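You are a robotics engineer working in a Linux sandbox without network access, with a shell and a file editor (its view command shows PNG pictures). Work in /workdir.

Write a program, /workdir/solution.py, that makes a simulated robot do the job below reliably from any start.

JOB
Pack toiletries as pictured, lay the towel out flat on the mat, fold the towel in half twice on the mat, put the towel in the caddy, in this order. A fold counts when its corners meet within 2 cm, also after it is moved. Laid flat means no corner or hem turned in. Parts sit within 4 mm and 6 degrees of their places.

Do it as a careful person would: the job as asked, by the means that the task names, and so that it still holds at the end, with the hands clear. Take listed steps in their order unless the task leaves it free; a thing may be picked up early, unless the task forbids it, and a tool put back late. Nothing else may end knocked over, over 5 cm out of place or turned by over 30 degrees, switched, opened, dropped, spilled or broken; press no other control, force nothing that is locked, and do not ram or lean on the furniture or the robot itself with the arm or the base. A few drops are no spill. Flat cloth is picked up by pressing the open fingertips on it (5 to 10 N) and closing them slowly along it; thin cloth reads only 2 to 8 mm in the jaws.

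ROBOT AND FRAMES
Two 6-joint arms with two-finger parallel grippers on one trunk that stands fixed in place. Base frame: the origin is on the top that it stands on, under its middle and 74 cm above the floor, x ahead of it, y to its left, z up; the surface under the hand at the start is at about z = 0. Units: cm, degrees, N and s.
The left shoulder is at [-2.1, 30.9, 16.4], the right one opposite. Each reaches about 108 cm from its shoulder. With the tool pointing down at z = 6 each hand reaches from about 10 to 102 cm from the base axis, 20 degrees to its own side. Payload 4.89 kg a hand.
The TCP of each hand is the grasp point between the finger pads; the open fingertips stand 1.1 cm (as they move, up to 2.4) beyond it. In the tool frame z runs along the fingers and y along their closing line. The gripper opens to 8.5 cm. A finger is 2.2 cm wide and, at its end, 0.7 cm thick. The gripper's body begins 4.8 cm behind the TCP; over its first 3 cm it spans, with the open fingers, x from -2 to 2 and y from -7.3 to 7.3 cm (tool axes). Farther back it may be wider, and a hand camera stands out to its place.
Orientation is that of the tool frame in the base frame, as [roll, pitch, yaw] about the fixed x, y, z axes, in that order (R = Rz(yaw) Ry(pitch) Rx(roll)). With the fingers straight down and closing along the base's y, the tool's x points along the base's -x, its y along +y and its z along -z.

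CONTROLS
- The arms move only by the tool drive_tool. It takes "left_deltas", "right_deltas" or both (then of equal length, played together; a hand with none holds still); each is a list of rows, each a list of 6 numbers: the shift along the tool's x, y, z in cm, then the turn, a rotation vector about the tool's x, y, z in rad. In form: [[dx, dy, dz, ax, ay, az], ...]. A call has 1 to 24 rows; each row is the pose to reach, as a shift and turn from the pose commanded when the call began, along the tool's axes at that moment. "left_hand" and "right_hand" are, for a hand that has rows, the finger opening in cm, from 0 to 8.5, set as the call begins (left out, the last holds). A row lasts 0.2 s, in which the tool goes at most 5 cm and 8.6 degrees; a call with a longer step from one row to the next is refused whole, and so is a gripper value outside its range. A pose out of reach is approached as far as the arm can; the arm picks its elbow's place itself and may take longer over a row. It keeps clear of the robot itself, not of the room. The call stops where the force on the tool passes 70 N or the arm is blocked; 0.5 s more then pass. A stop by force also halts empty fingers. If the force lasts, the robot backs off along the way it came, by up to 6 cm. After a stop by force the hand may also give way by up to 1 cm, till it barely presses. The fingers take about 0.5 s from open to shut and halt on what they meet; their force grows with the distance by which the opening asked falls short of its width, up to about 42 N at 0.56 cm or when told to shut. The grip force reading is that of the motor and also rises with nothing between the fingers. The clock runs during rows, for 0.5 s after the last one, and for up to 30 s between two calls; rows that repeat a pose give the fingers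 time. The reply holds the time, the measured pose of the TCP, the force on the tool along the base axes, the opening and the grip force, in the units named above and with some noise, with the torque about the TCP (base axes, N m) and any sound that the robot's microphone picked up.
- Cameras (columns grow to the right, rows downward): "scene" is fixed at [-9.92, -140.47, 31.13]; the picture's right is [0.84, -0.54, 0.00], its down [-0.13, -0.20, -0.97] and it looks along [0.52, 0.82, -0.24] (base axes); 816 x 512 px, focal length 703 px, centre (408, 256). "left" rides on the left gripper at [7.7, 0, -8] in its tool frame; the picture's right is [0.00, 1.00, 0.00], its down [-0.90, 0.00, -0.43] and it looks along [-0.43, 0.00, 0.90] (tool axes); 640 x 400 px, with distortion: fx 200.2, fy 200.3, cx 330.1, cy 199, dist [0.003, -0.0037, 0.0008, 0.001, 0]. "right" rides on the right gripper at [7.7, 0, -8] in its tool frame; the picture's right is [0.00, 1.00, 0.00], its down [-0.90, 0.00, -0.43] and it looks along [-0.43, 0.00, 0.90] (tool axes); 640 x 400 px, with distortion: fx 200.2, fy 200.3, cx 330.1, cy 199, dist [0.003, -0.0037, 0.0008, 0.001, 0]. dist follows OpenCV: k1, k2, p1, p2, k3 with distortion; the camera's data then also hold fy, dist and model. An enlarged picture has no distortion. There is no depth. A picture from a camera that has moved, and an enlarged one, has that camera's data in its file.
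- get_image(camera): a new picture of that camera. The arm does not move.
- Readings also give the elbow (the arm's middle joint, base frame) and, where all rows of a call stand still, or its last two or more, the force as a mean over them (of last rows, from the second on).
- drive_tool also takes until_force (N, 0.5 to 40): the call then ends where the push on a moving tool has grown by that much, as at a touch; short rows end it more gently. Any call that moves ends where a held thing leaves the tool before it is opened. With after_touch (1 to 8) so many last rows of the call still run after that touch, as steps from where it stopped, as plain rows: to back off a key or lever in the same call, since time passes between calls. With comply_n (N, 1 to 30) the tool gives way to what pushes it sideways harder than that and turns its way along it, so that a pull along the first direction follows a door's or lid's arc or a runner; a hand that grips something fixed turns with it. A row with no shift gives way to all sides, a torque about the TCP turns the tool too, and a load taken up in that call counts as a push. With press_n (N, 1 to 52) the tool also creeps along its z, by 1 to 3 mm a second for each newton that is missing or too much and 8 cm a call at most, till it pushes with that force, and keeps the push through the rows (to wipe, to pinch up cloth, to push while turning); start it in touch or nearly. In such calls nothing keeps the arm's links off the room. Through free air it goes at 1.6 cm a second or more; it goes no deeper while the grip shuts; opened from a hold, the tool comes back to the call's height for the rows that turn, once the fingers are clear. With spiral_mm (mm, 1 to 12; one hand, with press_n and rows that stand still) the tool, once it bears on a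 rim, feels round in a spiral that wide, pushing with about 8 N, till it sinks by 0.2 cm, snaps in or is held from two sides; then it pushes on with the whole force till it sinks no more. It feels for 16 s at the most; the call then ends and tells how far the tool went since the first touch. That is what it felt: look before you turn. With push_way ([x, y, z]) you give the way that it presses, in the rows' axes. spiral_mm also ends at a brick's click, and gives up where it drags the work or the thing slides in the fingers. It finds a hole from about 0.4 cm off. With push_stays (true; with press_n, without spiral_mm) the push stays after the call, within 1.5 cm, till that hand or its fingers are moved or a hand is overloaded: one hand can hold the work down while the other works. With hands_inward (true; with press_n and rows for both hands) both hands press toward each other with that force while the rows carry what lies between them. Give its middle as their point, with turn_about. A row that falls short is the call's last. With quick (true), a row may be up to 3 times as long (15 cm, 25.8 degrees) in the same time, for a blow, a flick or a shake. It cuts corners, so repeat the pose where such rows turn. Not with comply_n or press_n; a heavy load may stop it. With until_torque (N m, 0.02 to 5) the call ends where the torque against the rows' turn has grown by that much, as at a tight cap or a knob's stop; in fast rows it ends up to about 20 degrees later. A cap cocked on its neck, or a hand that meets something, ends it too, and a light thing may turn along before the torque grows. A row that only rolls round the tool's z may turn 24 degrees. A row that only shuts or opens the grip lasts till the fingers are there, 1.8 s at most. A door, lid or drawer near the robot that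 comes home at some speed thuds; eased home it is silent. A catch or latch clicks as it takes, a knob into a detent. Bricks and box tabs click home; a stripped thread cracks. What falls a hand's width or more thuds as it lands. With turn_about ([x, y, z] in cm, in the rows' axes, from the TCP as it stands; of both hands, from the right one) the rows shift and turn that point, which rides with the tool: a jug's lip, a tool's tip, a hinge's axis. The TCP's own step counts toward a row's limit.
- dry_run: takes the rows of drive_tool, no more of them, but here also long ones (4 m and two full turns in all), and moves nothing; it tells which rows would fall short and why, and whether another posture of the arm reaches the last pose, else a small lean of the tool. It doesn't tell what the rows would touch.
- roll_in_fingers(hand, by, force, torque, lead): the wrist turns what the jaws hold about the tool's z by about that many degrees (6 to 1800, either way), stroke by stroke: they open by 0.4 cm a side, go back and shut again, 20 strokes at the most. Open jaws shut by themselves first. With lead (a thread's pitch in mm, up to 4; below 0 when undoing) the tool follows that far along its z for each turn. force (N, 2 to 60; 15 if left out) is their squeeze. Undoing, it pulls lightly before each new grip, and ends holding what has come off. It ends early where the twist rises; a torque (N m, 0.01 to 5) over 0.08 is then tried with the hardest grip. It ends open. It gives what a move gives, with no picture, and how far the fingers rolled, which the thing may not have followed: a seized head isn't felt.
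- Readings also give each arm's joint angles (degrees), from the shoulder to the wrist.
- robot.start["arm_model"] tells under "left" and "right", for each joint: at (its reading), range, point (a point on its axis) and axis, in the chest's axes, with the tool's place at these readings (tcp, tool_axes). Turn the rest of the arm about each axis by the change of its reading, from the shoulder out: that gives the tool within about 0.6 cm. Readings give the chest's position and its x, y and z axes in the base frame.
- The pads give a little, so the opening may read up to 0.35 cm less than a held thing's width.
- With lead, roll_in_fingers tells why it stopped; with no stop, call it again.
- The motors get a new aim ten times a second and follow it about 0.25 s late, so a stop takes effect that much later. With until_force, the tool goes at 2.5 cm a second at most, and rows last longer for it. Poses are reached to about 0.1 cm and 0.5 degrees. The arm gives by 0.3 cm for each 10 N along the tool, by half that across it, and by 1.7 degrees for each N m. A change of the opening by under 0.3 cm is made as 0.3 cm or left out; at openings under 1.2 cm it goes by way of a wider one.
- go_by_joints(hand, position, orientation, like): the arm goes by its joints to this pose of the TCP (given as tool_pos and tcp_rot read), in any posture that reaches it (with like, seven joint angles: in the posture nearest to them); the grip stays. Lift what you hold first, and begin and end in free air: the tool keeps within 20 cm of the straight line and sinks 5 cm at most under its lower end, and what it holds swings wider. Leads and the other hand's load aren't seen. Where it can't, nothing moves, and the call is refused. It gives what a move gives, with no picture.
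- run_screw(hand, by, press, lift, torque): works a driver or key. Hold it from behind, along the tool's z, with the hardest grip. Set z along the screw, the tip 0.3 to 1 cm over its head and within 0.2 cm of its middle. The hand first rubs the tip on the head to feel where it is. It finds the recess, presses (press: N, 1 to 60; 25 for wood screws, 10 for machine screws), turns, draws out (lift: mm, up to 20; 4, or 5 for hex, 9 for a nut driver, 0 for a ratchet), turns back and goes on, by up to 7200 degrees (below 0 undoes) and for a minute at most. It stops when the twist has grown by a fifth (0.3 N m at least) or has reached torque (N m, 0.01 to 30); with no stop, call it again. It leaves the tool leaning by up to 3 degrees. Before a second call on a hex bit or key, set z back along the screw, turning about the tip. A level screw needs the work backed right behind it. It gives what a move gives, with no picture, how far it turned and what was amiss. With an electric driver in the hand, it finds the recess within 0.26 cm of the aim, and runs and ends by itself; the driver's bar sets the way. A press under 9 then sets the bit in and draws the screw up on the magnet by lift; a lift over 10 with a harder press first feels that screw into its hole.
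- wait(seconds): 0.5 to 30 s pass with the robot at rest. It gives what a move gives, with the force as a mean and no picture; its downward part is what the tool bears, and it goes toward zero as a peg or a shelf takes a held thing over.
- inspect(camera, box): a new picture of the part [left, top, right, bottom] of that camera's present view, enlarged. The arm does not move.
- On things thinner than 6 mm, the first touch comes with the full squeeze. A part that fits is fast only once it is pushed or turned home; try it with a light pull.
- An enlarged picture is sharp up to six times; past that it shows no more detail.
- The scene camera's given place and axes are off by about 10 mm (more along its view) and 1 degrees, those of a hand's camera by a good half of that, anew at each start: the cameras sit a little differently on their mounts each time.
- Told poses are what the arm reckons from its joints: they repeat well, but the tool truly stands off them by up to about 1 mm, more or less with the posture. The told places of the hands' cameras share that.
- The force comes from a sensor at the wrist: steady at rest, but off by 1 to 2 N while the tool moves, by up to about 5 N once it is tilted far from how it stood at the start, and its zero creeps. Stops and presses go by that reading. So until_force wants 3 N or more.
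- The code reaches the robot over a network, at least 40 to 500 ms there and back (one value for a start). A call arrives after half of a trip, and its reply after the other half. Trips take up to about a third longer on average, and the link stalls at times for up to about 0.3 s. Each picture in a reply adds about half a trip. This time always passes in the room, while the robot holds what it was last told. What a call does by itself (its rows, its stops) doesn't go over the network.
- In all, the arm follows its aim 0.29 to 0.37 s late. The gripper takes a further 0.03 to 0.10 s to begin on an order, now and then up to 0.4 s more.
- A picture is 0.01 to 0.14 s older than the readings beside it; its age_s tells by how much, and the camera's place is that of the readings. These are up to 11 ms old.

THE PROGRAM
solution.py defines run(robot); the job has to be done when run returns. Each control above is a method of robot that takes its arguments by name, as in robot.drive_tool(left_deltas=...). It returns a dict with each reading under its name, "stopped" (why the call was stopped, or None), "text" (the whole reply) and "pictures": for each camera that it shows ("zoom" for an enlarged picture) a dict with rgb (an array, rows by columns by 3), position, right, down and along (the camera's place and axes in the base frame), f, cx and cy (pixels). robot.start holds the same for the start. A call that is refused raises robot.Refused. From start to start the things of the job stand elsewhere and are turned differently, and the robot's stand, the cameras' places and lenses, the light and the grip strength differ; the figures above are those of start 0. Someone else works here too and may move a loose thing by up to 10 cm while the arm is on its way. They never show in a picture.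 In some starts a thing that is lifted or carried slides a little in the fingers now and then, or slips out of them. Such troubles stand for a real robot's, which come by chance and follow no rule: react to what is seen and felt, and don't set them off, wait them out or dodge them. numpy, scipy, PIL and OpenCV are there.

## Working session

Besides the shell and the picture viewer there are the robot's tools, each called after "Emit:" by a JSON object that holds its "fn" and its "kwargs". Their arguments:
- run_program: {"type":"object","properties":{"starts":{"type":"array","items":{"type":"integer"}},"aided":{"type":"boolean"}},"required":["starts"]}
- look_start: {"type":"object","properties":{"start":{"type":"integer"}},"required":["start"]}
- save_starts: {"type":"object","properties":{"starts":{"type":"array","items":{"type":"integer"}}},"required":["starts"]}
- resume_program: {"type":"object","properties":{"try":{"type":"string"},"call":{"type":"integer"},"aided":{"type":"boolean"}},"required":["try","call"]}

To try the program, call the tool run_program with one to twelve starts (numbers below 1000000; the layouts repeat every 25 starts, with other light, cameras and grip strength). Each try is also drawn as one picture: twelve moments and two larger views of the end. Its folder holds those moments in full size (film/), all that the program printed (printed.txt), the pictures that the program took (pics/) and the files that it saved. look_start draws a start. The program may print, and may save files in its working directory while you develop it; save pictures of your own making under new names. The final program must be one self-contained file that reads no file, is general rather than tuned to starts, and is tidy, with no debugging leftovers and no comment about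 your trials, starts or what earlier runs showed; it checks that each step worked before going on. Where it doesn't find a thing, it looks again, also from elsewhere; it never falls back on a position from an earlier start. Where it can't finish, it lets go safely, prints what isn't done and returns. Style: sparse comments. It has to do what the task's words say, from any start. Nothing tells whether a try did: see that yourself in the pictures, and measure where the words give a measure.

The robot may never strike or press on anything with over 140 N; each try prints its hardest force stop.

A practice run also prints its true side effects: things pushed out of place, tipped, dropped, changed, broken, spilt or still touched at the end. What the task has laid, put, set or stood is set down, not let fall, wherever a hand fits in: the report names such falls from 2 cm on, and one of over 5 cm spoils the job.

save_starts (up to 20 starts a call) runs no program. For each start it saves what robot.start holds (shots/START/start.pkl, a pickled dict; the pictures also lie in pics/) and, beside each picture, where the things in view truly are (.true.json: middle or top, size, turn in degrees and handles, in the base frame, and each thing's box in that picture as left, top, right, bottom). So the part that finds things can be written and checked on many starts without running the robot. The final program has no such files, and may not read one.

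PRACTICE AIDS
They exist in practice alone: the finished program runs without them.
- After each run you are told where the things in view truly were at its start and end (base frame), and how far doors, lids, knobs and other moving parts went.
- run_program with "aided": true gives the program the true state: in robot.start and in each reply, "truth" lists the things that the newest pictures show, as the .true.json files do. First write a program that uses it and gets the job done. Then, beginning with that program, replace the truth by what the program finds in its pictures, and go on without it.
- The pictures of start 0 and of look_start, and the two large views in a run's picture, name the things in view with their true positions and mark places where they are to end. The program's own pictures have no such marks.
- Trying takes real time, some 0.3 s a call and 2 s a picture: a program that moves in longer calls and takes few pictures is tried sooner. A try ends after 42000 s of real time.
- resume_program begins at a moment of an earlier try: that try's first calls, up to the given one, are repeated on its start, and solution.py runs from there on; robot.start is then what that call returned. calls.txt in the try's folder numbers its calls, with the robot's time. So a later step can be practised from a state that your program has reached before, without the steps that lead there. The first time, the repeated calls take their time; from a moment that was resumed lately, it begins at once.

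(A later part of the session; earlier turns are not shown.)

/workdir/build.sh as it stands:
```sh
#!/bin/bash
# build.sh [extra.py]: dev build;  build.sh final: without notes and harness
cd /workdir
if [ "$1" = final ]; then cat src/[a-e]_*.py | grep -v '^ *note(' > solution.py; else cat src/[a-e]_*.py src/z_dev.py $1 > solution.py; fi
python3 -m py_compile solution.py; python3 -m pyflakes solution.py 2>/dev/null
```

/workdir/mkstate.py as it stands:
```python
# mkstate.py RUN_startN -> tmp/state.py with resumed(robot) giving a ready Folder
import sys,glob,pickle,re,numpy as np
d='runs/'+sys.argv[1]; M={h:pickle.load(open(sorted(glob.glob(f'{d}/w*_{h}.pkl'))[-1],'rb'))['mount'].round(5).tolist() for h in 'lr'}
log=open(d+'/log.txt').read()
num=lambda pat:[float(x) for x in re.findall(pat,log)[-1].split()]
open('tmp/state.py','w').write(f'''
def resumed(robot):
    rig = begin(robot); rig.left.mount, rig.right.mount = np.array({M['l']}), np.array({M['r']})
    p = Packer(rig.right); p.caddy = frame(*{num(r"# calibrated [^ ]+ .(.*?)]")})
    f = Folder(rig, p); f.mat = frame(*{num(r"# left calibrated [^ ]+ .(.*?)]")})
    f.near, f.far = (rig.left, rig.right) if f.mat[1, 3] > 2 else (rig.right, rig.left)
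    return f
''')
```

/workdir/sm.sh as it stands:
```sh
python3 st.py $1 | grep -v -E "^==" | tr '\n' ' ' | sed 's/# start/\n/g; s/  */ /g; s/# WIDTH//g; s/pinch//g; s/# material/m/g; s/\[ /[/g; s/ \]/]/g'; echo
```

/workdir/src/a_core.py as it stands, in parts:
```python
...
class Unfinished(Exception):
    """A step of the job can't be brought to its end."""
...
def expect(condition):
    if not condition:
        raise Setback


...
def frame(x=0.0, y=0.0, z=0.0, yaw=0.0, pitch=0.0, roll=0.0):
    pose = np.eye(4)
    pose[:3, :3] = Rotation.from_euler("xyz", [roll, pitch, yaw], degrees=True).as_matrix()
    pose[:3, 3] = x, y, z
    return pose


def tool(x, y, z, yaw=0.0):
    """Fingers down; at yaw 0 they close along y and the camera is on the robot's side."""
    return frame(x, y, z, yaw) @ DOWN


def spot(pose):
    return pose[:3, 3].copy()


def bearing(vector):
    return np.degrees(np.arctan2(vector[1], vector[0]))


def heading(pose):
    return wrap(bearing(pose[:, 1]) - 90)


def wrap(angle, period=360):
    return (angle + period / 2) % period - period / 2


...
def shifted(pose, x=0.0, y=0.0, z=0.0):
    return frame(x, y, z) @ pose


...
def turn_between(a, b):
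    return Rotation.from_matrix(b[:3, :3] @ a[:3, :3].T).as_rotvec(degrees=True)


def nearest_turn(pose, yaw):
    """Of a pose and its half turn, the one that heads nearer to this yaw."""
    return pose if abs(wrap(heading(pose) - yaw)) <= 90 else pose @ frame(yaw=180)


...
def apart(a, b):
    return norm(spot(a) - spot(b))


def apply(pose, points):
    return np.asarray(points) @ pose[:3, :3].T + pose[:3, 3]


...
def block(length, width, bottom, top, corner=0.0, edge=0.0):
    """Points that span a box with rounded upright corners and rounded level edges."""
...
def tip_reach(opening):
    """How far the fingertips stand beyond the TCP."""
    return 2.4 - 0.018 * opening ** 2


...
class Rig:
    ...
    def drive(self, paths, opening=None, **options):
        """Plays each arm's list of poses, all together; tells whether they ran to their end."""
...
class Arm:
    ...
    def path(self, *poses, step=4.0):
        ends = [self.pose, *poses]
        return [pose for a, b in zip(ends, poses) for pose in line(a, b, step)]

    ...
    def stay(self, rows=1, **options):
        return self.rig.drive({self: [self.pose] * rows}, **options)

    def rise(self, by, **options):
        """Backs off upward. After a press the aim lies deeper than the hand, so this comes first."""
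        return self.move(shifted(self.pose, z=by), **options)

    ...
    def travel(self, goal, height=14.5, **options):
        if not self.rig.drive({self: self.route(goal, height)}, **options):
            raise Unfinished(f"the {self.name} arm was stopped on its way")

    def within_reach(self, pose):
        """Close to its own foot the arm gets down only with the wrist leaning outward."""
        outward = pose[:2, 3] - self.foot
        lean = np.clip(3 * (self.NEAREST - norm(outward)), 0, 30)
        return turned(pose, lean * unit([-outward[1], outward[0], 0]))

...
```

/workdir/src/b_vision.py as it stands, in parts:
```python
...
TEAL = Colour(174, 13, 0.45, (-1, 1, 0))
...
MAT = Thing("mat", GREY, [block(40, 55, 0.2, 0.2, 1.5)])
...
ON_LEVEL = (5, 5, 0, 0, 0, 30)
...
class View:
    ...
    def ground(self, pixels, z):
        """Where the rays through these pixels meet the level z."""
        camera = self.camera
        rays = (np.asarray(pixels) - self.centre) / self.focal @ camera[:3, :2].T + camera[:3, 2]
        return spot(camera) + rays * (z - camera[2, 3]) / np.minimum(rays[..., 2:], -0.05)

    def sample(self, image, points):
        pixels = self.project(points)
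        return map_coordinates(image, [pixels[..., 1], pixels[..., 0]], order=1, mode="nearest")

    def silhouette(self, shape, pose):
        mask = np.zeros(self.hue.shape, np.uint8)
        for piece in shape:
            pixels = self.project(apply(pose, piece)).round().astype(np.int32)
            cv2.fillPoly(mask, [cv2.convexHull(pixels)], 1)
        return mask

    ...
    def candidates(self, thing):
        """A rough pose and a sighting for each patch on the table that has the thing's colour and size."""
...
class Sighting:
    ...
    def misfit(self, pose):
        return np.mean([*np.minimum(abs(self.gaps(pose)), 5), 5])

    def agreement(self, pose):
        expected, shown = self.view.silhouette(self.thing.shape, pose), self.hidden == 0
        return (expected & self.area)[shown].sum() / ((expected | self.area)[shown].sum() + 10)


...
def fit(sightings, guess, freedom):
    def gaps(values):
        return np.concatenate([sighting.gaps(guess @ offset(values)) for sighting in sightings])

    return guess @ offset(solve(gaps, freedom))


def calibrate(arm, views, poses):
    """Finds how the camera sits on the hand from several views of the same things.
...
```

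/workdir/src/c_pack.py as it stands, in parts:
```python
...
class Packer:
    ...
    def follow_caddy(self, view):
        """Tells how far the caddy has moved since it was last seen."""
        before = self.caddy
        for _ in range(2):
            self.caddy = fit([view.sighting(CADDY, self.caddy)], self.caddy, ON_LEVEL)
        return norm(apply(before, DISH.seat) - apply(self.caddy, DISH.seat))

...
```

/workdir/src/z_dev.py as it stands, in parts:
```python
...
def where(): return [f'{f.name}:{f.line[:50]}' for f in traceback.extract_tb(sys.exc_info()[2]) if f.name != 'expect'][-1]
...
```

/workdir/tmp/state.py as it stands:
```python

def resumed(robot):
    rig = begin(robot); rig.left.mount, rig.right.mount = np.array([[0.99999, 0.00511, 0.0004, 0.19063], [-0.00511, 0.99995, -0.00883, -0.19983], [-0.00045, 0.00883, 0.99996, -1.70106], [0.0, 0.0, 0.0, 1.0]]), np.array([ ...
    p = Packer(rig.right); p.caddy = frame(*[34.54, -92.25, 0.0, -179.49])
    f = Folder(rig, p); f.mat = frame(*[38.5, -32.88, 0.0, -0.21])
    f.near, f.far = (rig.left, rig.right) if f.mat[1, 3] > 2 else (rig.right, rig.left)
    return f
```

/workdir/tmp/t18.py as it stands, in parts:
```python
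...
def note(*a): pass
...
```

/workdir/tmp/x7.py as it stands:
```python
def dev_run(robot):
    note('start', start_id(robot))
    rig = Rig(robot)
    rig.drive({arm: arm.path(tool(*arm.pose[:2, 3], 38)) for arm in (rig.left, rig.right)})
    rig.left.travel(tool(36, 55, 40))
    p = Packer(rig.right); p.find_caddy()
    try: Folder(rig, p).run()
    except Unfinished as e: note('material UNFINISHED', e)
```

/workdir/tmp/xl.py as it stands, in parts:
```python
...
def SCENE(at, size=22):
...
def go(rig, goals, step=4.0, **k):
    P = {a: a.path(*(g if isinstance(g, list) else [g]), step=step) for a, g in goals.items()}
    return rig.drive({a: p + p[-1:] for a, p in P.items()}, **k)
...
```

```bash
cd /workdir && cat > src/d_towel.py <<'E'
# ---------------------------------------------------------------- the towel

CORNERS = np.array([(-1, 1), (-1, -1), (1, -1), (1, 1)])


class Towel:
    """The towel as one picture shows it. Places are (x, y) in a frame that lies on the table."""

    def __init__(self, view, base, level=0.5):
        self.view, self.base, self.level = view, base, level
        self.area = self.patch()
        contours, _ = cv2.findContours(self.area, cv2.RETR_EXTERNAL, cv2.CHAIN_APPROX_NONE)
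        expect(contours)
        self.pixels = np.vstack(contours)[:, 0]

    def patch(self):
        """The teal stripes and the white between them, which is brighter and warmer than the mat."""
        view = self.view
        teal = view.mask(TEAL) & view.silhouette([block(56, 90, 0, 0)], frame(30.5, self.base[1, 3] + 8))
        away = cv2.distanceTransform(1 - teal, cv2.DIST_L2, 3)
        whiteness = cv2.GaussianBlur(view.log @ np.float32([2, 1, -2]), (0, 0), 0.8)
        plain = view.neutral & (view.hand == 0) & (away > 3)
        expect((plain & (away < 12)).sum() > 100)
        bright = np.percentile(whiteness[plain & (away < 12)], 85)
        dark = np.percentile(whiteness[plain & (away < 70)], 25)
        white = view.neutral & (whiteness > bright - np.clip(0.55 * (bright - dark), 0.3, 0.7))
        blend = (away < 5) & (abs(wrap(view.hue - TEAL.hue)) < TEAL.spread) & (view.saturation > 0.28)
        mask = cv2.morphologyEx(teal | (white | blend) & (view.hand == 0), cv2.MORPH_CLOSE, np.ones((7, 7)))
        count, labels = cv2.connectedComponents(cv2.morphologyEx(mask, cv2.MORPH_OPEN, np.ones((3, 3))))
        shares = np.bincount(labels[teal > 0], minlength=count)
        return ((labels > 0) & (shares[labels] > 0.1 * teal.sum())).astype(np.uint8)

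    def centred(self):
        """The same in the towel's own frame, at the height that its folds give it."""
        self.level = (0.5, 1.0, 1.8)[self.folds]
        corners = self.corners
        self.base = self.base @ frame(*corners.mean(0), 0, bearing(CORNERS[:, 1] @ corners) - 90)
        return self

    def outline(self, level=None):
        return apply(inv(self.base), self.view.ground(self.pixels, level or self.level))[:, :2]

    def corner(self, ahead, left):
        points = self.outline()
        return points[np.argmax(points @ (ahead, left))]

    @property
    def corners(self):
        return np.array([self.corner(*signs) for signs in CORNERS])

    @property
    def ends(self):
        return norm(self.corners[[0, 1]] - self.corners[[3, 2]], axis=1)

    @property
    def edges(self):
        return norm(self.corners[[0, 3]] - self.corners[[1, 2]], axis=1)

    @property
    def folds(self):
        return 0 if self.ends.max() > 20 else 1 if self.edges.max() > 35 else 2

    def span(self, signs, axis, level):
        """From a corner along an axis to the crease, just inside the towel's edge."""
        inward = (self.corner(*signs) - self.outline(level)) * signs
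        return inward[abs(inward[:, 1 - axis] - 4) < 2, axis].max(initial=0)

    def is_smooth(self):
        """The stripes' edges run straight across, unless a hem is turned in."""
        grid = np.stack(np.meshgrid(np.arange(-20, 20, 0.1), np.arange(-28, 28, 0.1), [self.level], indexing="ij"), -1)
        grid = apply(self.base, grid[:, :, 0])
        inner = cv2.erode(self.view.sample(self.area, grid), np.ones((31, 31))) > 0
        stripes = self.view.sample(self.view.log[..., 1] - self.view.log[..., 0], grid)
        across, along = np.abs(np.gradient(cv2.GaussianBlur(stripes, (0, 0), 1.5)))
        edges = inner & (np.hypot(across, along) > 0.04)
        note("jog", 100 * (edges & (across > along)).sum() / (1 + edges.sum()))
        return (edges & (across > along)).sum() < 0.02 * edges.sum()


def arc(start, end, height):
    """Points along a half ellipse."""
    angles = np.linspace(0, np.pi, 21)[1:, None]
    return start + np.subtract(end, start) * (1 - np.cos(angles)) / 2 + np.sin(angles) * (0, 0, height)


class Folder:
    """Lays the towel on the mat, folds it twice and puts it in the caddy.

    Points are those of the fingertips, in the frame that the towel had at the last overview.
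    """

    def __init__(self, rig, packer):
        self.rig, self.packer = rig, packer
        self.mat = self.towel = self.near = self.far = None

    def run(self):
        self.find_mat()
        for turn in range(14):
            try:
                if self.advance(self.overview(), turn):
                    return
            except Setback:
                note("SETBACK", where())
                self.let_go()
        raise Unfinished("the towel would not lie as it should")

    def advance(self, towel, turn):
        """Takes the step that the towel's state calls for; tells whether it is in the caddy."""
        ends, edges = towel.ends, towel.edges
        note("sides", ends, edges, inv(self.mat) @ towel.base)
        if towel.folds == 0:
            note("STAGE flat")
            if self.slide_to(3, 1.8, 3):
                pass
            elif ends.min() > 26.3 and edges.min() > 42.3 and towel.is_smooth():
                self.fold_once()
            else:
                self.smooth()
        elif towel.folds == 1:
            note("STAGE once")
            if self.slide_to(-1.5, 3.5, 5):
                pass
            elif not towel.is_smooth():
                self.turn_hem_out(towel.corners, 3 * (turn % 2))
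            elif ends.max() < 15 and edges.max() < 46.3:
                self.fold_twice()
            else:
                raise Unfinished("the corners of the first fold don't meet")
        else:
            note("STAGE twice")
            if not towel.is_smooth():
                self.turn_end_out(towel.corner(-1, -1))
            elif ends.max() < 17 and edges.max() < 25:
                return self.stow()
            else:
                raise Unfinished("the corners of the second fold don't meet")
        return False

    # finding

    def find_mat(self):
        """Finds the mat with the right hand's camera and calibrates the left hand's camera on it."""
        left, right = self.rig.left, self.rig.right
        for y in (min(self.packer.caddy[1, 3] + 55, 5), -30, 0, -55):
            right.travel(tool(40, y, 32), 22, opening=8.5)
            views = [right.look()]
            for rough, sighting in views[0].candidates(MAT):
                pose = fit([sighting], nearest_turn(rough @ frame(yaw=90), 0), ON_LEVEL)
                if sighting.agreement(pose) > 0.8 and sighting.misfit(pose) < 2:
                    self.mat = pose
            if self.mat is not None:
                break
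        else:
            raise Unfinished("the mat was not found")
        y = self.mat[1, 3]
        note("mat", self.mat)
        self.park(right)
        for pose in (tool(42, y + 20, 16, -90), tool(41, y + 4, 26), tool(42, y + 2, 22, 70)):
            left.travel(pose, 26)
            views.append(left.look())
        found, gap = calibrate(left, views, {MAT: self.mat})
        note("left calibrated", gap, found[MAT], spot(left.mount), turn_between(np.eye(4), left.mount))
        self.near, self.far = (left, right) if y > 2 else (right, left)

    def park(self, arm):
        y = self.mat[1, 3]
        arm.travel(tool(36, max(y + 50, 45), 32) if arm.side > 0 else tool(40, min(y - 45, -45), 28), 26)

    def overview(self):
        self.park(self.far)
        self.near.travel(self.mat @ tool(3, 4, 28), 22, opening=8.5)
        self.towel = Towel(self.near.look(apply(self.mat, (0, 4, 0))), self.mat).centred()
        return self.towel

    def look(self, arm):
        return Towel(arm.look(), self.towel.base, self.towel.level)

    def look_closely(self, arm, signs):
        """A corner's place as seen from where the hand is; it must lie where the overview showed it."""
        corner = self.look(arm).corner(*signs)
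        note("closely", corner, corner - self.towel.corner(*signs))
        expect(norm(corner - self.towel.corner(*signs)) < 1.5)
        return corner

    # moving

    def tips(self, arm, point, turn, opening):
        """With a turn of 90 the jaws close along x and the camera is on the inner side."""
        return arm.within_reach(self.towel.base @ tool(*point, -turn * arm.side)) @ frame(z=-tip_reach(opening))

    def approach(self, points, turn, opening):
        for arm in (self.near, self.far):
            if arm in points:
                arm.travel(self.tips(arm, points[arm], turn, opening), 22, opening=opening)

    def move(self, ways, turn, opening, step=4.0):
        """Moves the fingertips of each hand through its points, all hands together."""
        poses = {arm: [self.tips(arm, point, turn, opening) for point in way] for arm, way in ways.items()}
        paths = {arm: arm.path(*way, way[-1], step=step) for arm, way in poses.items()}
        expect(self.rig.drive(paths, opening=opening or None))

    def touch(self, places, level, turn, opening):
        self.move({arm: [(*place, level + 4), (*place, level + 1.2)] for arm, place in places.items()}, turn, opening, 3)
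        for arm in places:
            arm.move(shifted(arm.pose, z=-3), step=0.4, until_force=3.5)

    def lift(self, arms, by):
        return self.rig.drive({arm: arm.path(*[shifted(arm.pose, z=by)] * 2) for arm in arms})

    def pinch(self, places, layers, turn, opening):
        """Presses the open fingertips on the cloth and closes them along it."""
        self.touch(places, 0.5 * layers, turn, opening)
        self.rig.drive({arm: [arm.pose] * 2 for arm in places}, opening=0, press_n=7)
        self.lift(places, 0.6)
        expect(all(arm.opening > 0.29 * layers for arm in places))

    def let_go(self):
        arms = (self.near, self.far)
        self.rig.drive({arm: [arm.pose] for arm in arms}, opening=5)
        self.lift(arms, 6)

    # laying out

    def slide_to(self, ahead, slack, skew):
        """Unless the towel lies about there on the mat, both hands draw it there under their fingertips."""
        goal = self.mat @ frame(ahead, 0.5)
        shift = goal @ inv(self.towel.base)
        if apart(goal, self.towel.base) < slack and abs(heading(shift)) < skew:
            return False
        places = {self.rig.left: (0, 7), self.rig.right: (0, -19.5)}
        self.approach({arm: (*place, 6) for arm, place in places.items()}, 90, 7)
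        self.touch(places, self.towel.level, 90, 7)
        self.rig.drive({arm: arm.path(*[shift @ arm.pose] * 2, step=1.2) for arm in places}, press_n=5)
        self.lift(places, 5)
        return True

    def smooth(self):
        """Strokes from the middle out past the corners, just above the cloth."""
        arms = (self.near, self.far)
        self.approach({arm: (0, 11 * arm.side, 6) for arm in arms}, 0, 1.5)
        for ahead in (-1, 1):
            stroke = np.array([(3, 11, 4), (3, 11, 0.9), (14, 22, 0.9), (14, 22, 4)])
            self.move({arm: stroke * (ahead * arm.side, arm.side, 1) for arm in arms}, 0, 1.5, 1.5)

    # folding

    def fold_once(self):
        """Both hands bring the far corners onto the near ones, a little to the right of them:
        the second fold shifts the inner layers back."""
        towel, arms = self.towel, (self.near, self.far)
        self.approach({arm: (*towel.corner(1, arm.side) - (6, 7 * arm.side), 5) for arm in arms}, 90, 4.8)
        grips = {arm: self.look_closely(arm, (1, arm.side)) - (2.75, 2.4 * arm.side) for arm in arms}
        self.pinch(grips, 1, 90, 4.8)
        holds = {self.rig.left: (6.6, -3.2), self.rig.right: (6.95, 1.35)}

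        def aim(arm, hand):
            held = self.look(arm)
            corner, span = held.corner(-1, arm.side), held.span((-1, arm.side), 0, 1.2)
            note("WIDTH", arm.name[0], hand - corner, span)
            goal = corner + holds[arm]
            return corner, goal + (0.6 * (hand[0] - 2 * (span - 13.5) - goal[0]), 0)

        ends = {arm: towel.corner(-1, arm.side) + holds[arm] + (2, 0) for arm in arms}
        corners = self.bring_over(grips, ends, aim, 90, (0.8, 3.1, 6))
        self.turn_hem_out([corners[self.rig.left], corners[self.rig.right]])

    def fold_twice(self):
        """One hand brings the left end onto the right one."""
        towel, arm = self.towel, self.near
        self.approach({arm: (*towel.corner(-1, 1) + (7, -4.2), 6)}, 0, 5)
        grip = self.look_closely(arm, (-1, 1)) + (6.9, -4.1)
        self.pinch({arm: grip}, 2, 0, 5)

        def aim(arm, hand):
            held = self.look(arm)
            corner, span = held.corner(-1, -1), held.span((-1, -1), 1, 1.6)
            note("WIDTH", hand - corner, span)
            goal = corner + (7.4, 7.9)
            return corner, goal + (0, 0.5 * (hand[1] - 2 * (span - 22.6) - goal[1]))

        corners = self.bring_over({arm: grip}, {arm: towel.corner(-1, -1) + (7.4, 10)}, aim, 0, (1.2, 5.1, 9))
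        self.turn_end_out(corners[arm])

    def bring_over(self, grips, ends, aim, turn, heights):
        """Swings the held edge over, swings again till the crease lies right, and lets go.

        aim tells, for a hand at a place, the corner that it goes to and where the hand should be.
        """
        low, high, bow = heights
        ways = {arm: arc((*grips[arm], low), (*end, high), bow) for arm, end in ends.items()}
        self.move(ways, turn, 0)
        for _ in range(3):
            aims = {arm: aim(arm, way[-1, :2]) for arm, way in ways.items()}
            shifts = {arm: np.append(aims[arm][1] - way[-1, :2], 0) for arm, way in ways.items()}
            if not 0.35 < max(map(norm, shifts.values())) < 5:
                break
            self.move({arm: [*way[:-8:-1], *way[-7:] + shifts[arm]] for arm, way in ways.items()}, turn, 0)
            ways = {arm: way + shifts[arm] for arm, way in ways.items()}
        self.rig.drive({arm: [arm.pose] for arm in ways}, opening=4.5)
        self.lift(ways, 4)
        return {arm: corner for arm, (corner, _) in aims.items()}

    def turn_hem_out(self, corners, inset=0):
        """A hem that was pinched from above falls back on the fold; the fingers catch its edge and lift it over."""
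        stroke = [(11.3, 7), (11.3, 2.3), (10.3, 1.5), (6.8, 1.5), (5.5, 2.4), (4, 2.9), (0.5, 2.9), (0.5, 6)]
        starts = {self.rig.left: corners[0] - (0, 7.7 + inset), self.rig.right: corners[1] + (0, 6.5 + inset)}
        self.rake({arm: [(x + ahead, y, z) for ahead, z in stroke] for arm, (x, y) in starts.items()}, 0, 8)

    def turn_end_out(self, corner):
        stroke = [(17, 8), (15.5, 3), (9, 2.8), (6.5, 3.8), (3, 4), (3, 8)]
        self.rake({self.near: [(*corner + (6.5, left), z) for left, z in stroke]}, 90, 5.5)

    def rake(self, ways, turn, opening):
        if any(arm.pose[2, 3] > 16 for arm in ways):
            self.approach({arm: way[0] for arm, way in ways.items()}, turn, opening)
        self.move({arm: way[:1] for arm, way in ways.items()}, turn, opening)
        self.move(ways, turn, opening, 0.9)

    # stowing

    def stow(self):
        """Carries the towel by its open end and lays it, crease first, along the caddy's bay."""
        arm = self.rig.right
        self.park(self.rig.left)
        self.approach({arm: (*self.towel.corner(-1, -1) + (8, 6), 7)}, 0, 7)
        x, y = self.look_closely(arm, (-1, -1)) + (6.8, 5.8)
        self.pinch({arm: (x, y)}, 4, 0, 7)
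        self.move({arm: [(x, y + 1, 6), (x, y + 12, 22)]}, 0, 0, 2.5)
        note("STAGE hang")
        arm.travel(tool(40, self.packer.caddy[1, 3] + 22, 24))
        self.packer.follow_caddy(arm.look())

        def over_bay(x, z, lean):
            return self.packer.caddy @ frame(x, 0, z, 0, lean) @ tool(0, 0, tip_reach(0), -90)

        arm.travel(over_bay(1, 20, -15), 24)
        expect(arm.move(over_bay(4.5, 18, -15), over_bay(4.5, 15, -15), over_bay(-1.5, 10.5, 10),
                        over_bay(-7, 7, 55), over_bay(-7.5, 3.8, 55), over_bay(-6, 2.7, 6), step=1.3))
        arm.stay(3, press_n=6)
        arm.stay(3, opening=8.5, press_n=6)
        arm.rise(10)
        arm.travel(over_bay(-2, 14, 0))
        arm.look()
        note("STAGE stowed")
        return True


E
./build.sh "tmp/ids.py tmp/x7.py"
```

```text
(no output)
```

Emit:
{"fn": "run_program", "kwargs": {"starts": [1,12,8,19,6,22], "aided": true}}

```text
start 1: the program ran to its end; ended at 238 s after 93 calls; force stops 0; side effects: none; picture: runs/038_start1/film.png
truly, at the start (base frame, cm): caddy middle [33.5, -93.0, 1.6], turned -91.0 degrees; soap dish middle [27.0, -69.8, 1.3], turned -86.0 degrees; pink soap middle [35.5, -69.3, 1.6], turned -81.0 degrees; travel shampoo middle [42.0, -77.0, 5.1], turned 4.0 degrees; soap dish lid middle [43.8, -68.8, 1.5], turned -86.0 degrees; shampoo cap middle [31.0, -77.7, 1.3], turned 94.0 degrees; towel middle [33.3, -21.4, 0.4], its own corners [[19.5, 1.6, 0.7], [19.1, -42.4, 0.4], [46.6, -43.8, 0.4], [46.9, -0.2, 0.3]], 100% lying open; mat top [38.5, -33.0, 0.2], turned -90.0 degrees; caddy top [28.8, -92.9, 0.4], turned -91.0 degrees; mosquito trap middle [47.0, 4.5, 6.8], turned -90.0 degrees; emergency lantern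 middle [47.3, 16.4, 7.5], turned -90.0 degrees; green lead middle [32.0, 13.8, 0.2]; white toiletry tray middle [35.7, -71.8, 0.6], turned -86.0 degrees; yellow lead middle [22.5, 10.3, 0.2]; wifi router middle [48.1, 27.8, 7.3], turned -90.0 degrees
truly, at the end (base frame, cm): caddy middle [33.5, -93.0, 1.6], turned -91.0 degrees; soap dish middle [27.0, -69.8, 1.3], turned -86.0 degrees; pink soap middle [35.5, -69.3, 1.6], turned -81.0 degrees; travel shampoo middle [42.0, -77.0, 5.1], turned 4.0 degrees; soap dish lid middle [43.8, -68.8, 1.5], turned -86.0 degrees; shampoo cap middle [31.0, -77.7, 1.3], turned 94.0 degrees; towel middle [30.9, -91.4, 1.9], its own corners [[22.4, -85.5, 2.7], [20.5, -86.2, 0.7], [21.9, -85.4, 1.3], [20.9, -86.3, 1.5]], 24% lying open; mat top [38.5, -33.0, 0.2], turned -90.0 degrees; caddy top [28.8, -92.9, 0.4], turned -91.0 degrees; white toiletry tray middle [35.7, -71.8, 0.6], turned -86.0 degrees; charging chart middle [63.9, 39.0, 18.7], turned -90.0 degrees; wifi router middle [48.1, 27.8, 7.3], turned -90.0 degrees; caddy leaflet middle [63.7, -81.9, 13.3], turned -92.0 degrees; green small plug middle [34.2, 28.5, 0.5], turned 0.0 degrees; green wide plug middle [29.8, 28.6, 0.5], turned 0.0 degrees; yellow small plug middle [24.7, 24.2, 0.6], turned 0.0 degrees

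start 12: the program ran to its end; ended at 226 s after 92 calls; force stops 0; side effects: none; picture: runs/038_start12/film.png
truly, at the start (base frame, cm): caddy middle [36.4, -41.8, 1.6], turned -88.0 degrees; soap dish middle [30.2, -18.6, 1.3], turned -90.0 degrees; pink soap middle [38.7, -18.6, 1.6], turned -85.0 degrees; travel shampoo middle [44.7, -26.7, 5.1], turned 0.0 degrees; soap dish lid middle [47.0, -18.6, 1.5], turned -90.0 degrees; shampoo cap middle [33.7, -26.7, 1.3], turned 90.0 degrees; towel middle [33.6, 30.9, 0.4], its own corners [[20.7, 54.5, 0.3], [18.6, 10.4, 0.4], [46.0, 8.0, 0.4], [47.7, 51.7, 0.2]], 100% lying open; mat top [38.5, 17.0, 0.2], turned -90.0 degrees; caddy top [31.7, -42.0, 0.4], turned -88.0 degrees; caddy leaflet middle [64.6, -32.0, 13.3], turned -90.0 degrees; white toiletry tray middle [38.7, -21.1, 0.6], turned -90.0 degrees
truly, at the end (base frame, cm): caddy middle [36.4, -41.8, 1.6], turned -88.0 degrees; soap dish middle [30.2, -18.6, 1.3], turned -90.0 degrees; pink soap middle [38.7, -18.6, 1.6], turned -85.0 degrees; travel shampoo middle [44.7, -26.7, 5.1], turned 0.0 degrees; soap dish lid middle [47.0, -18.6, 1.5], turned -90.0 degrees; shampoo cap middle [33.7, -26.7, 1.3], turned 90.0 degrees; towel middle [31.5, -40.7, 1.8], its own corners [[21.9, -35.6, 2.3], [21.0, -35.5, 0.7], [22.7, -34.5, 1.3], [21.0, -36.0, 1.3]], 25% lying open; mat top [38.5, 17.0, 0.2], turned -90.0 degrees; caddy top [31.7, -42.0, 0.4], turned -88.0 degrees; white toiletry tray middle [38.7, -21.1, 0.6], turned -90.0 degrees; emergency lantern middle [47.3, 66.4, 7.5], turned -90.0 degrees; mosquito trap middle [46.3, 55.4, 6.8], turned -93.0 degrees; caddy leaflet middle [64.6, -32.0, 13.3], turned -90.0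 degrees; green lead middle [32.0, 63.8, 0.2]; charging chart middle [63.9, 89.0, 18.7], turned -90.0 degrees

start 8: the program ran to its end; ended at 219 s after 92 calls; force stops 0; side effects: none; picture: runs/038_start8/film.png
truly, at the start (base frame, cm): caddy middle [31.1, -61.9, 1.6], turned -94.0 degrees; soap dish middle [31.5, -38.5, 1.3], turned -90.0 degrees; pink soap middle [40.0, -38.5, 1.6], turned -85.0 degrees; travel shampoo middle [46.0, -46.6, 5.1], turned 0.0 degrees; soap dish lid middle [48.3, -38.5, 1.5], turned -90.0 degrees; shampoo cap middle [35.0, -46.6, 1.3], turned 90.0 degrees; towel middle [37.8, 10.8, 0.5], its own corners [[23.0, 33.2, 1.0], [25.0, -10.7, 0.4], [52.3, -10.6, 0.4], [48.9, 29.9, 1.5]], 99% lying open; mat top [38.5, -3.0, 0.2], turned -90.0 degrees; caddy top [26.4, -61.5, 0.4], turned -94.0 degrees; mosquito trap middle [47.0, 34.5, 6.8], turned -90.0 degrees
truly, at the end (base frame, cm): caddy middle [31.1, -61.9, 1.6], turned -94.0 degrees; soap dish middle [31.5, -38.5, 1.3], turned -90.0 degrees; pink soap middle [40.0, -38.5, 1.6], turned -85.0 degrees; travel shampoo middle [46.0, -46.6, 5.1], turned 0.0 degrees; soap dish lid middle [48.3, -38.5, 1.5], turned -90.0 degrees; shampoo cap middle [35.0, -46.6, 1.3], turned 90.0 degrees; towel middle [25.7, -59.8, 1.7], its own corners [[15.9, -54.1, 2.4], [15.8, -53.3, 0.7], [15.9, -53.0, 1.4], [14.9, -54.3, 1.8]], 25% lying open; mat top [38.5, -3.0, 0.2], turned -90.0 degrees; caddy top [26.4, -61.5, 0.4], turned -94.0 degrees; emergency lantern middle [47.3, 46.4, 7.5], turned -90.0 degrees; white toiletry tray middle [40.0, -41.0, 0.6], turned -90.0 degrees; wifi router middle [48.1, 57.8, 7.3], turned -90.0 degrees; mosquito trap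 middle [47.0, 34.5, 6.8], turned -90.0 degrees; green lead middle [32.0, 43.8, 0.2]; yellow lead middle [22.5, 40.3, 0.2]; caddy leaflet middle [64.6, -52.0, 13.3], turned -90.0 degrees

start 19: the program ran to its end; ended at 226 s after 89 calls; force stops 0; side effects: none; picture: runs/038_start19/film.png
truly, at the start (base frame, cm): caddy middle [36.5, -37.1, 1.6], turned -92.0 degrees; soap dish middle [22.2, -14.2, 1.3], turned -87.0 degrees; pink soap middle [30.7, -13.8, 1.6], turned -82.0 degrees; travel shampoo middle [37.1, -21.6, 5.1], turned 3.0 degrees; soap dish lid middle [39.0, -13.4, 1.5], turned -87.0 degrees; shampoo cap middle [26.1, -22.1, 1.3], turned 93.0 degrees; towel middle [37.0, 34.7, 0.5], its own corners [[17.9, 53.5, 0.3], [27.9, 11.3, 0.4], [54.9, 16.2, 0.4], [44.6, 54.8, 2.0]], 100% lying open; mat top [38.5, 22.0, 0.2], turned -90.0 degrees; caddy top [31.8, -36.9, 0.4], turned -92.0 degrees; caddy leaflet middle [64.6, -27.0, 13.3], turned -90.0 degrees; white toiletry tray middle [30.8, -16.3, 0.6], turned -87.0 degrees; mosquito trap middle [47.0, 59.5, 6.8], turned -90.0 degrees
truly, at the end (base frame, cm): caddy middle [36.5, -37.1, 1.6], turned -92.0 degrees; soap dish middle [22.2, -14.2, 1.3], turned -87.0 degrees; pink soap middle [30.7, -13.8, 1.6], turned -82.0 degrees; travel shampoo middle [37.1, -21.6, 5.1], turned 3.0 degrees; soap dish lid middle [39.0, -13.4, 1.5], turned -87.0 degrees; shampoo cap middle [26.1, -22.1, 1.3], turned 93.0 degrees; towel middle [30.4, -36.4, 1.9], its own corners [[21.8, -29.2, 2.4], [21.0, -29.8, 0.8], [21.5, -29.1, 1.3], [19.8, -30.8, 1.4]], 25% lying open; caddy top [31.8, -36.9, 0.4], turned -92.0 degrees; white toiletry tray middle [30.8, -16.3, 0.6],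 turned -87.0 degrees; emergency lantern middle [47.3, 71.4, 7.5], turned -90.0 degrees; wifi router middle [48.1, 82.8, 7.3], turned -90.0 degrees; mosquito trap middle [47.0, 59.5, 6.8], turned -90.0 degrees; caddy leaflet middle [64.6, -27.0, 13.3], turned -90.0 degrees; green lead middle [32.0, 68.8, 0.2]; green small plug middle [34.2, 83.5, 0.5], turned 0.0 degrees; yellow small plug middle [24.7, 79.2, 0.6], turned 0.0 degrees

start 6: the program ran to its end; ended at 203 s after 88 calls; force stops 0; side effects: none; picture: runs/038_start6/film.png
truly, at the start (base frame, cm): caddy middle [34.5, -92.2, 1.6], turned -89.0 degrees; soap dish middle [30.7, -69.4, 1.3], turned -89.0 degrees; pink soap middle [39.2, -69.3, 1.6], turned -84.0 degrees; travel shampoo middle [45.3, -77.4, 5.1], turned 1.0 degrees; soap dish lid middle [47.5, -69.3, 1.5], turned -89.0 degrees; shampoo cap middle [34.3, -77.5, 1.3], turned 91.0 degrees; towel middle [34.6, -21.3, 0.4], its own corners [[21.6, 2.2, 1.0], [19.6, -41.8, 0.4], [47.1, -44.2, 0.4], [49.1, -0.2, 0.3]], 100% lying open; mat top [38.5, -33.0, 0.2], turned -90.0 degrees; caddy top [29.8, -92.3, 0.4], turned -89.0 degrees; mosquito trap middle [47.0, 4.5, 6.8], turned -90.0 degrees; emergency lantern middle [47.3, 16.4, 7.5], turned -90.0 degrees; green lead middle [32.0, 13.8, 0.2]; yellow lead middle [22.5, 10.3, 0.2]; wifi router middle [48.1, 27.8, 7.3], turned -90.0 degrees; white toiletry tray middle [39.2, -71.8, 0.6], turned -89.0 degrees; green small plug middle [34.2, 28.5, 0.5], turned 0.0 degrees
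truly, at the end (base frame, cm): caddy middle [34.5, -92.2, 1.6], turned -89.0 degrees; soap dish middle [30.7, -69.4, 1.3], turned -89.0 degrees; pink soap middle [39.2, -69.3, 1.6], turned -84.0 degrees; travel shampoo middle [45.3, -77.4, 5.1], turned 1.0 degrees; soap dish lid middle [47.5, -69.3, 1.5], turned -89.0 degrees; shampoo cap middle [34.3, -77.5, 1.3], turned 91.0 degrees; towel middle [29.8, -90.6, 1.7], its own corners [[19.7, -87.0, 2.5], [18.5, -86.2, 0.7], [19.0, -85.0, 1.3], [17.8, -87.0, 1.7]], 25% lying open; mat top [38.5, -33.0, 0.2], turned -90.0 degrees; caddy top [29.8, -92.3, 0.4], turned -89.0 degrees; white toiletry tray middle [39.2, -71.8, 0.6], turned -89.0 degrees; charging chart middle [63.9, 39.0, 18.7], turned -90.0 degrees; caddy leaflet middle [64.6, -82.0, 13.3], turned -90.0 degrees; wifi router middle [48.1, 27.8, 7.3], turned -90.0 degrees; green small plug middle [34.2, 28.5, 0.5], turned 0.0 degrees; green wide plug middle [29.8, 28.7, 0.5], turned 0.0 degrees; yellow small plug middle [24.7, 24.2, 0.6], turned 0.0 degrees

start 22: the program ran to its end; ended at 201 s after 90 calls; force stops 0; side effects: none; picture: runs/038_start22/film.png
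truly, at the start (base frame, cm): caddy middle [33.6, -51.5, 1.6], turned -89.0 degrees; soap dish middle [27.7, -28.7, 1.3], turned -88.0 degrees; pink soap middle [36.2, -28.4, 1.6], turned -83.0 degrees; travel shampoo middle [42.4, -36.4, 5.1], turned 2.0 degrees; soap dish lid middle [44.5, -28.2, 1.5], turned -88.0 degrees; shampoo cap middle [31.4, -36.7, 1.3], turned 92.0 degrees; towel middle [37.8, 19.6, 0.4], its own corners [[24.6, 42.9, 0.8], [23.2, -1.1, 0.4], [50.7, -3.1, 0.4], [50.7, 39.8, 1.3]], 100% lying open; mat top [38.5, 7.0, 0.2], turned -90.0 degrees; caddy top [28.9, -51.6, 0.4], turned -89.0 degrees; caddy leaflet middle [64.6, -42.0, 13.3], turned -90.0 degrees; white toiletry tray middle [36.3, -30.9, 0.6], turned -88.0 degrees; mosquito trap middle [46.9, 44.6, 6.8], turned -91.0 degrees
truly, at the end (base frame, cm): caddy middle [33.6, -51.5, 1.6], turned -89.0 degrees; soap dish middle [27.7, -28.7, 1.3], turned -88.0 degrees; pink soap middle [36.2, -28.4, 1.6], turned -83.0 degrees; travel shampoo middle [42.4, -36.4, 5.1], turned 2.0 degrees; soap dish lid middle [44.5, -28.2, 1.5], turned -88.0 degrees; shampoo cap middle [31.4, -36.7, 1.3], turned 92.0 degrees; towel middle [30.8, -50.2, 1.9], its own corners [[22.1, -44.4, 2.6], [20.5, -44.9, 0.7], [22.2, -43.9, 1.2], [20.5, -45.2, 1.2]], 25% lying open; caddy top [28.9, -51.6, 0.4], turned -89.0 degrees; white toiletry tray middle [36.3, -30.9, 0.6], turned -88.0 degrees; emergency lantern middle [47.3, 56.4, 7.5], turned -90.0 degrees; wifi router middle [48.1, 67.8, 7.3], turned -90.0 degrees; mosquito trap middle [46.9, 44.6, 6.8], turned -91.0 degrees; green lead middle [32.0, 53.8, 0.2]; green small plug middle [34.2, 68.5, 0.5], turned 0.0 degrees; caddy leaflet middle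 [64.6, -42.0, 13.3], turned -90.0 degrees; charging chart middle [63.9, 79.0, 18.7], turned -90.0 degrees
```

```bash
cd /workdir; ./sm.sh 038; grep -h -E "left calibrated|SETBACK" runs/038_*/log.txt; grep -h jog runs/038_*/log.txt | awk '{printf $3" "}'
```

```text
 1 22 flat yaw -0.5 mid [33. -21.2] 0.8 1.0 33 flat yaw 0.3 mid [40.3 -31.9] 0.7 1.0 42  l o=0.44 42  r o=0.4  r [6.53 1.71] 13.26  l [7.1 -2.83] 13.41  r [6.9 1.36] 13.39  l [6.99 -3.27] 13.46 56 once c3-c0 [-0.1 -1.4 1.2] c2-c1 [-0.2 -0.8 0.6] 1.9 0.53 62  r o=0.84  [7.3 8.46] 23.08  [7.42 7.66] 22.65 74 twice c0 [0.2 -1. 1.7] c2 [-0.1 -0.8 0.6] c3 [0.7 -2. 0.9] max 2.1 3.5 0.27 81  r o=1.64 83 hang c0 [-0.5 -0.6 4.9] c2 [-1. -0.3 2.3] c3 [-0.3 -0.7 2.1] max 1.0 25.7 0.08 92 stowed c0 [1.9 0.7 2.] c2 [1.4 0.8 0.6] c3 [0.4 -0.1 0.8] max 2.0 5.7 0.24 
 6 22 flat yaw -2.6 mid [34.4 -21.] 1.0 1.0 33 flat yaw -1.4 mid [41. -31.7] 0.6 1.0 42  l o=0.43 42  r o=0.67  r [6.72 1.63] 13.49  l [6.97 -3.09] 13.51 53 once c3-c0 [0. -1.1 1.2] c2-c1 [-0.4 -0.4 0.8] 2.0 0.53 59  r o=1.01  [7.55 8.13] 22.46 69 twice c0 [0.5 0. 1.8] c2 [-0.5 -0.5 0.7] c3 [1.4 -2.1 0.9] max 2.5 3.7 0.28 76  r o=1.97 78 hang c0 [0. -1.1 4.1] c2 [-0.7 -1.2 1.2] c3 [1.1 -1.3 0.5] max 1.8 25.2 0.07 87 stowed c0 [1.2 -0.8 1.8] c2 [0.5 1.2 0.6] c3 [-0.7 -0.8 1.] max 2.3 5.1 0.25 
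 8 22 flat yaw 3.7 mid [37.3 10.5] 3.1 0.99 32 flat yaw 0.5 mid [41.5 -1.4] 0.9 1.0 41  l o=0.4 41  r o=0.44  r [6.8 1.93] 12.99  l [7.37 -2.91] 13.57  r [7.44 1.34] 13.30  l [6.96 -3.21] 13.47 55 once c3-c0 [-0.4 -1.7 0.4] c2-c1 [-0.1 -0.7 0.8] 1.9 0.53 61  r o=0.84  [7.02 8.69] 22.82  [7.4 8.06] 22.61 73 twice c0 [0.9 -0.7 1.9] c2 [-0.1 -0.7 0.7] c3 [1.3 -1.6 1.2] max 2.1 3.3 0.27 80  r o=1.76 82 hang c0 [0.3 -0.6 4.8] c2 [-0.6 -0.6 2.2] c3 [0.5 -0.8 2.3] max 1.1 24.9 0.08 91 stowed c0 [0.1 -0.8 1.7] c2 [0.1 0.3 0.7] c3 [-0.9 -1. 1.1] max 1.6 3.9 0.25 
 12 22 flat yaw -2.5 mid [33.2 31.2] 0.9 1.0 32 flat yaw -1.0 mid [40.9 19.2] 0.8 1.0 41  l o=0.38 41  r o=0.48  l [6.75 -3.17] 13.72  r [7.02 1.02] 13.31  l [6.43 -3.22] 13.70  r [7.14 1.48] 13.25 55 once c3-c0 [-0.3 -1.6 1.1] c2-c1 [0. -0.9 0.9] 2.0 0.53 61  l o=0.9  [7.43 8.12] 22.98  [7.49 7.56] 22.75 73 twice c0 [1.1 -1.8 1.6] c2 [-0.1 -0.9 0.7] c3 [1.2 -2.4 0.8] max 2.7 3.4 0.27 80  r o=1.57 82 hang c0 [0.8 -0.8 4.3] c2 [-0.4 -0.5 1.9] c3 [0.4 -0.8 1.2] max 1.2 25.5 0.08 91 stowed c0 [0.9 -0.1 1.6] c2 [1.7 1. 0.6] c3 [0. -0.5 0.6] max 2.3 5.0 0.25 
 19 22 flat yaw 14.1 mid [36.3 34.] 2.4 1.0 32 flat yaw 2.0 mid [40.9 23.4] 1.0 1.0 41  l o=0.44 41  r o=0.64  l [7.18 -3.] 13.52  r [6.86 1.48] 13.32 52 once c3-c0 [0.1 -1.1 0.9] c2-c1 [-0.6 -0.3 0.9] 2.1 0.53 58  l o=0.75  [7.39 8.33] 22.87  [7.4 7.88] 22.44 70 twice c0 [0. -1.2 1.6] c2 [-0.6 -0.4 0.7] c3 [1.1 -2.3 0.9] max 2.5 3.9 0.27 77  r o=1.92 79 hang c0 [0.1 -3. 2.7] c2 [-0.6 -1.6 1.2] c3 [0.6 -2.2 0.2] max 3.0 25.1 0.09 88 stowed c0 [0.8 0.6 1.6] c2 [0.5 0.7 0.5] c3 [-1.2 -1. 0.6] max 2.6 4.6 0.25 
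 22 22 flat yaw -0.9 mid [37.3 19.6] 1.4 1.0 32 flat yaw -0.6 mid [41.7 7.7] 1.0 1.0 41  l o=0.44 41  r o=0.44  l [7.07 -2.91] 13.43  r [6.71 1.51] 13.32  l [6.95 -3.25] 13.41  r [6.99 1.4] 13.46 55 once c3-c0 [-0.1 -1.2 1.3] c2-c1 [-0.1 -0.5 0.9] 1.9 0.53 61  l o=0.92  [7.54 7.66] 22.46 71 twice c0 [0.7 -1.5 1.6] c2 [-0.2 -0.6 0.7] c3 [1.1 -2.5 0.5] max 2.7 3.4 0.28 78  r o=1.68 80 hang c0 [0. -0.5 3.5] c2 [-0.6 -0.3 1.7] c3 [0.2 -0.7 0.8] max 0.9 25.3 0.08 89 stowed c0 [1.6 0.5 1.9] c2 [1.7 1. 0.5] c3 [0. -0.3 0.5] max 2.1 5.3 0.25 
  # left calibrated 0.43 [ 38.48 -32.79   0.    -0.08] [-0.76 -0.1   0.06] [-0.26  0.02  0.34]
  # left calibrated 0.56 [38.48 16.99  0.    0.03] [-0.22 -0.54 -1.21] [-0.29  0.72 -0.07]
  # left calibrated 0.89 [38.54 21.99  0.    0.27] [-0.12 -0.52 -0.55] [-0.18 -0.17  0.01]
  # left calibrated 0.62 [38.41  7.05  0.    0.28] [ 0.81  0.37 -0.35] [ 0.43  0.06 -0.19]
  # left calibrated 1.04 [ 38.6  -33.     0.     0.35] [-0.03 -0.04 -1.65] [ 0.64  0.3  -0.78]
  # left calibrated 0.49 [38.51 -3.03  0.   -0.01] [ 0.27 -0.12  0.35] [ 0.59  0.29 -0.08]
0.00 0.00 0.00 0.00 0.00 0.34 0.00 0.00 0.40 0.00 0.00 0.00 0.00 0.00 1.50 0.00 0.00 0.00 
```

```bash
cd /workdir
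grep -B2 "= caddy leaflet" runs/038_start1/log.txt | cut -c1-160 | tail -8
python3 mkstate.py 038_start1; cat > tmp/x10.py <<'E'
def take(f, dx=6.8, dy=5.8, o=7):
    arm = f.rig.right
    f.overview(); f.park(f.rig.left)
    f.approach({arm: (*f.towel.corner(-1, -1) + (8, 6), 7)}, 0, o)
    x, y = f.look_closely(arm, (-1, -1)) + (dx, dy)
    f.pinch({arm: (x, y)}, 4, 0, o)
    f.move({arm: [(x, y + 1, 6), (x, y + 12, 22)]}, 0, 0, 2.5)
    note("STAGE hang")
    arm.travel(tool(40, f.packer.caddy[1, 3] + 22, 24))
    return arm, lambda x, z, lean: f.packer.caddy @ frame(x, -1, z, 0, lean) @ tool(0, 0, tip_reach(0), -90)
E
cat > tmp/x11.py <<'E'
def dev_run(robot):
    f = resumed(robot); arm, B = take(f)
    def S(z=6): SCENE(apply(f.packer.caddy, (-4, 0, z)), 16)
    arm.travel(B(1, 20, -15), 24)
    arm.move(B(4.5, 18, -15), step=1.3); S(10)
    arm.move(B(4.5, 15, -15), B(-1.5, 10.5, 10), step=1.3); S()
    arm.move(B(-7, 7, 55), step=1.3); S()
    arm.move(B(-7.5, 5, 55), step=1.3); S()
    arm.stay(2, opening=8.5); S()
    arm.move(arm.pose @ frame(z=-8)); S()
    note("STAGE stowed")
E
./build.sh "tmp/ids.py tmp/xl.py tmp/state.py tmp/x10.py tmp/x11.py"
```

```text
5 find_caddy r t=15.2 p=[39.06, -81.33, 24.01] r=[180.0, 0.0, -180.0] F=[0.3, 0.6, -0.1] o=8.52 g=0.2   
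      = white toiletry tray [35.7, -71.8, 0.6] -86.0 0
      = caddy leaflet [63.7, -81.9, 13.3] -92.0 0
```

Emit:
{"fn": "resume_program", "kwargs": {"try": "038_start1", "call": 74, "aided": true}}

```text
start 1: the program ran to its end; ended at 240 s after 26 calls; force stops 0; side effects: none; picture: runs/039_start1/film.png
truly, at the start (base frame, cm): caddy middle [33.5, -93.0, 1.6], turned -91.0 degrees; soap dish middle [27.0, -69.8, 1.3], turned -86.0 degrees; pink soap middle [35.5, -69.3, 1.6], turned -81.0 degrees; travel shampoo middle [42.0, -77.0, 5.1], turned 4.0 degrees; soap dish lid middle [43.8, -68.8, 1.5], turned -86.0 degrees; shampoo cap middle [31.0, -77.7, 1.3], turned 94.0 degrees; towel middle [33.3, -21.4, 0.4], its own corners [[19.5, 1.6, 0.7], [19.1, -42.4, 0.4], [46.6, -43.8, 0.4], [46.9, -0.2, 0.3]], 100% lying open; mat top [38.5, -33.0, 0.2], turned -90.0 degrees; caddy top [28.8, -92.9, 0.4], turned -91.0 degrees; mosquito trap middle [47.0, 4.5, 6.8], turned -90.0 degrees; emergency lantern middle [47.3, 16.4, 7.5], turned -90.0 degrees; green lead middle [32.0, 13.8, 0.2]; white toiletry tray middle [35.7, -71.8, 0.6], turned -86.0 degrees; yellow lead middle [22.5, 10.3, 0.2]; wifi router middle [48.1, 27.8, 7.3], turned -90.0 degrees
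truly, at the end (base frame, cm): caddy middle [33.5, -93.0, 1.6], turned -91.0 degrees; travel shampoo middle [42.0, -77.0, 5.1], turned 4.0 degrees; soap dish lid middle [43.8, -68.8, 1.5], turned -86.0 degrees; towel middle [38.7, -93.1, 2.7], its own corners [[47.0, -99.6, 4.9], [47.4, -98.8, 2.9], [46.5, -99.5, 3.4], [48.5, -98.2, 3.5]], 23% lying open; mat top [38.5, -33.0, 0.2], turned -90.0 degrees; caddy top [28.8, -92.9, 0.4], turned -91.0 degrees; white toiletry tray middle [35.7, -71.8, 0.6], turned -86.0 degrees; caddy leaflet middle [63.7, -81.9, 13.3], turned -92.0 degrees; charging chart middle [63.9, 39.0, 18.7], turned -90.0 degrees; wifi router middle [48.1, 27.8, 7.3], turned -90.0 degrees; green small plug middle [34.2, 28.5, 0.5], turned 0.0 degrees; green wide plug middle [29.8, 28.6, 0.5], turned 0.0 degrees; yellow small plug middle [24.7, 24.2, 0.6], turned 0.0 degrees; emergency lantern middle [47.3, 16.4, 7.5], turned -90.0 degrees; yellow wide plug middle [20.3, 24.1, 0.5], turned 0.0 degrees; green lead middle [32.0, 13.8, 0.2]
```

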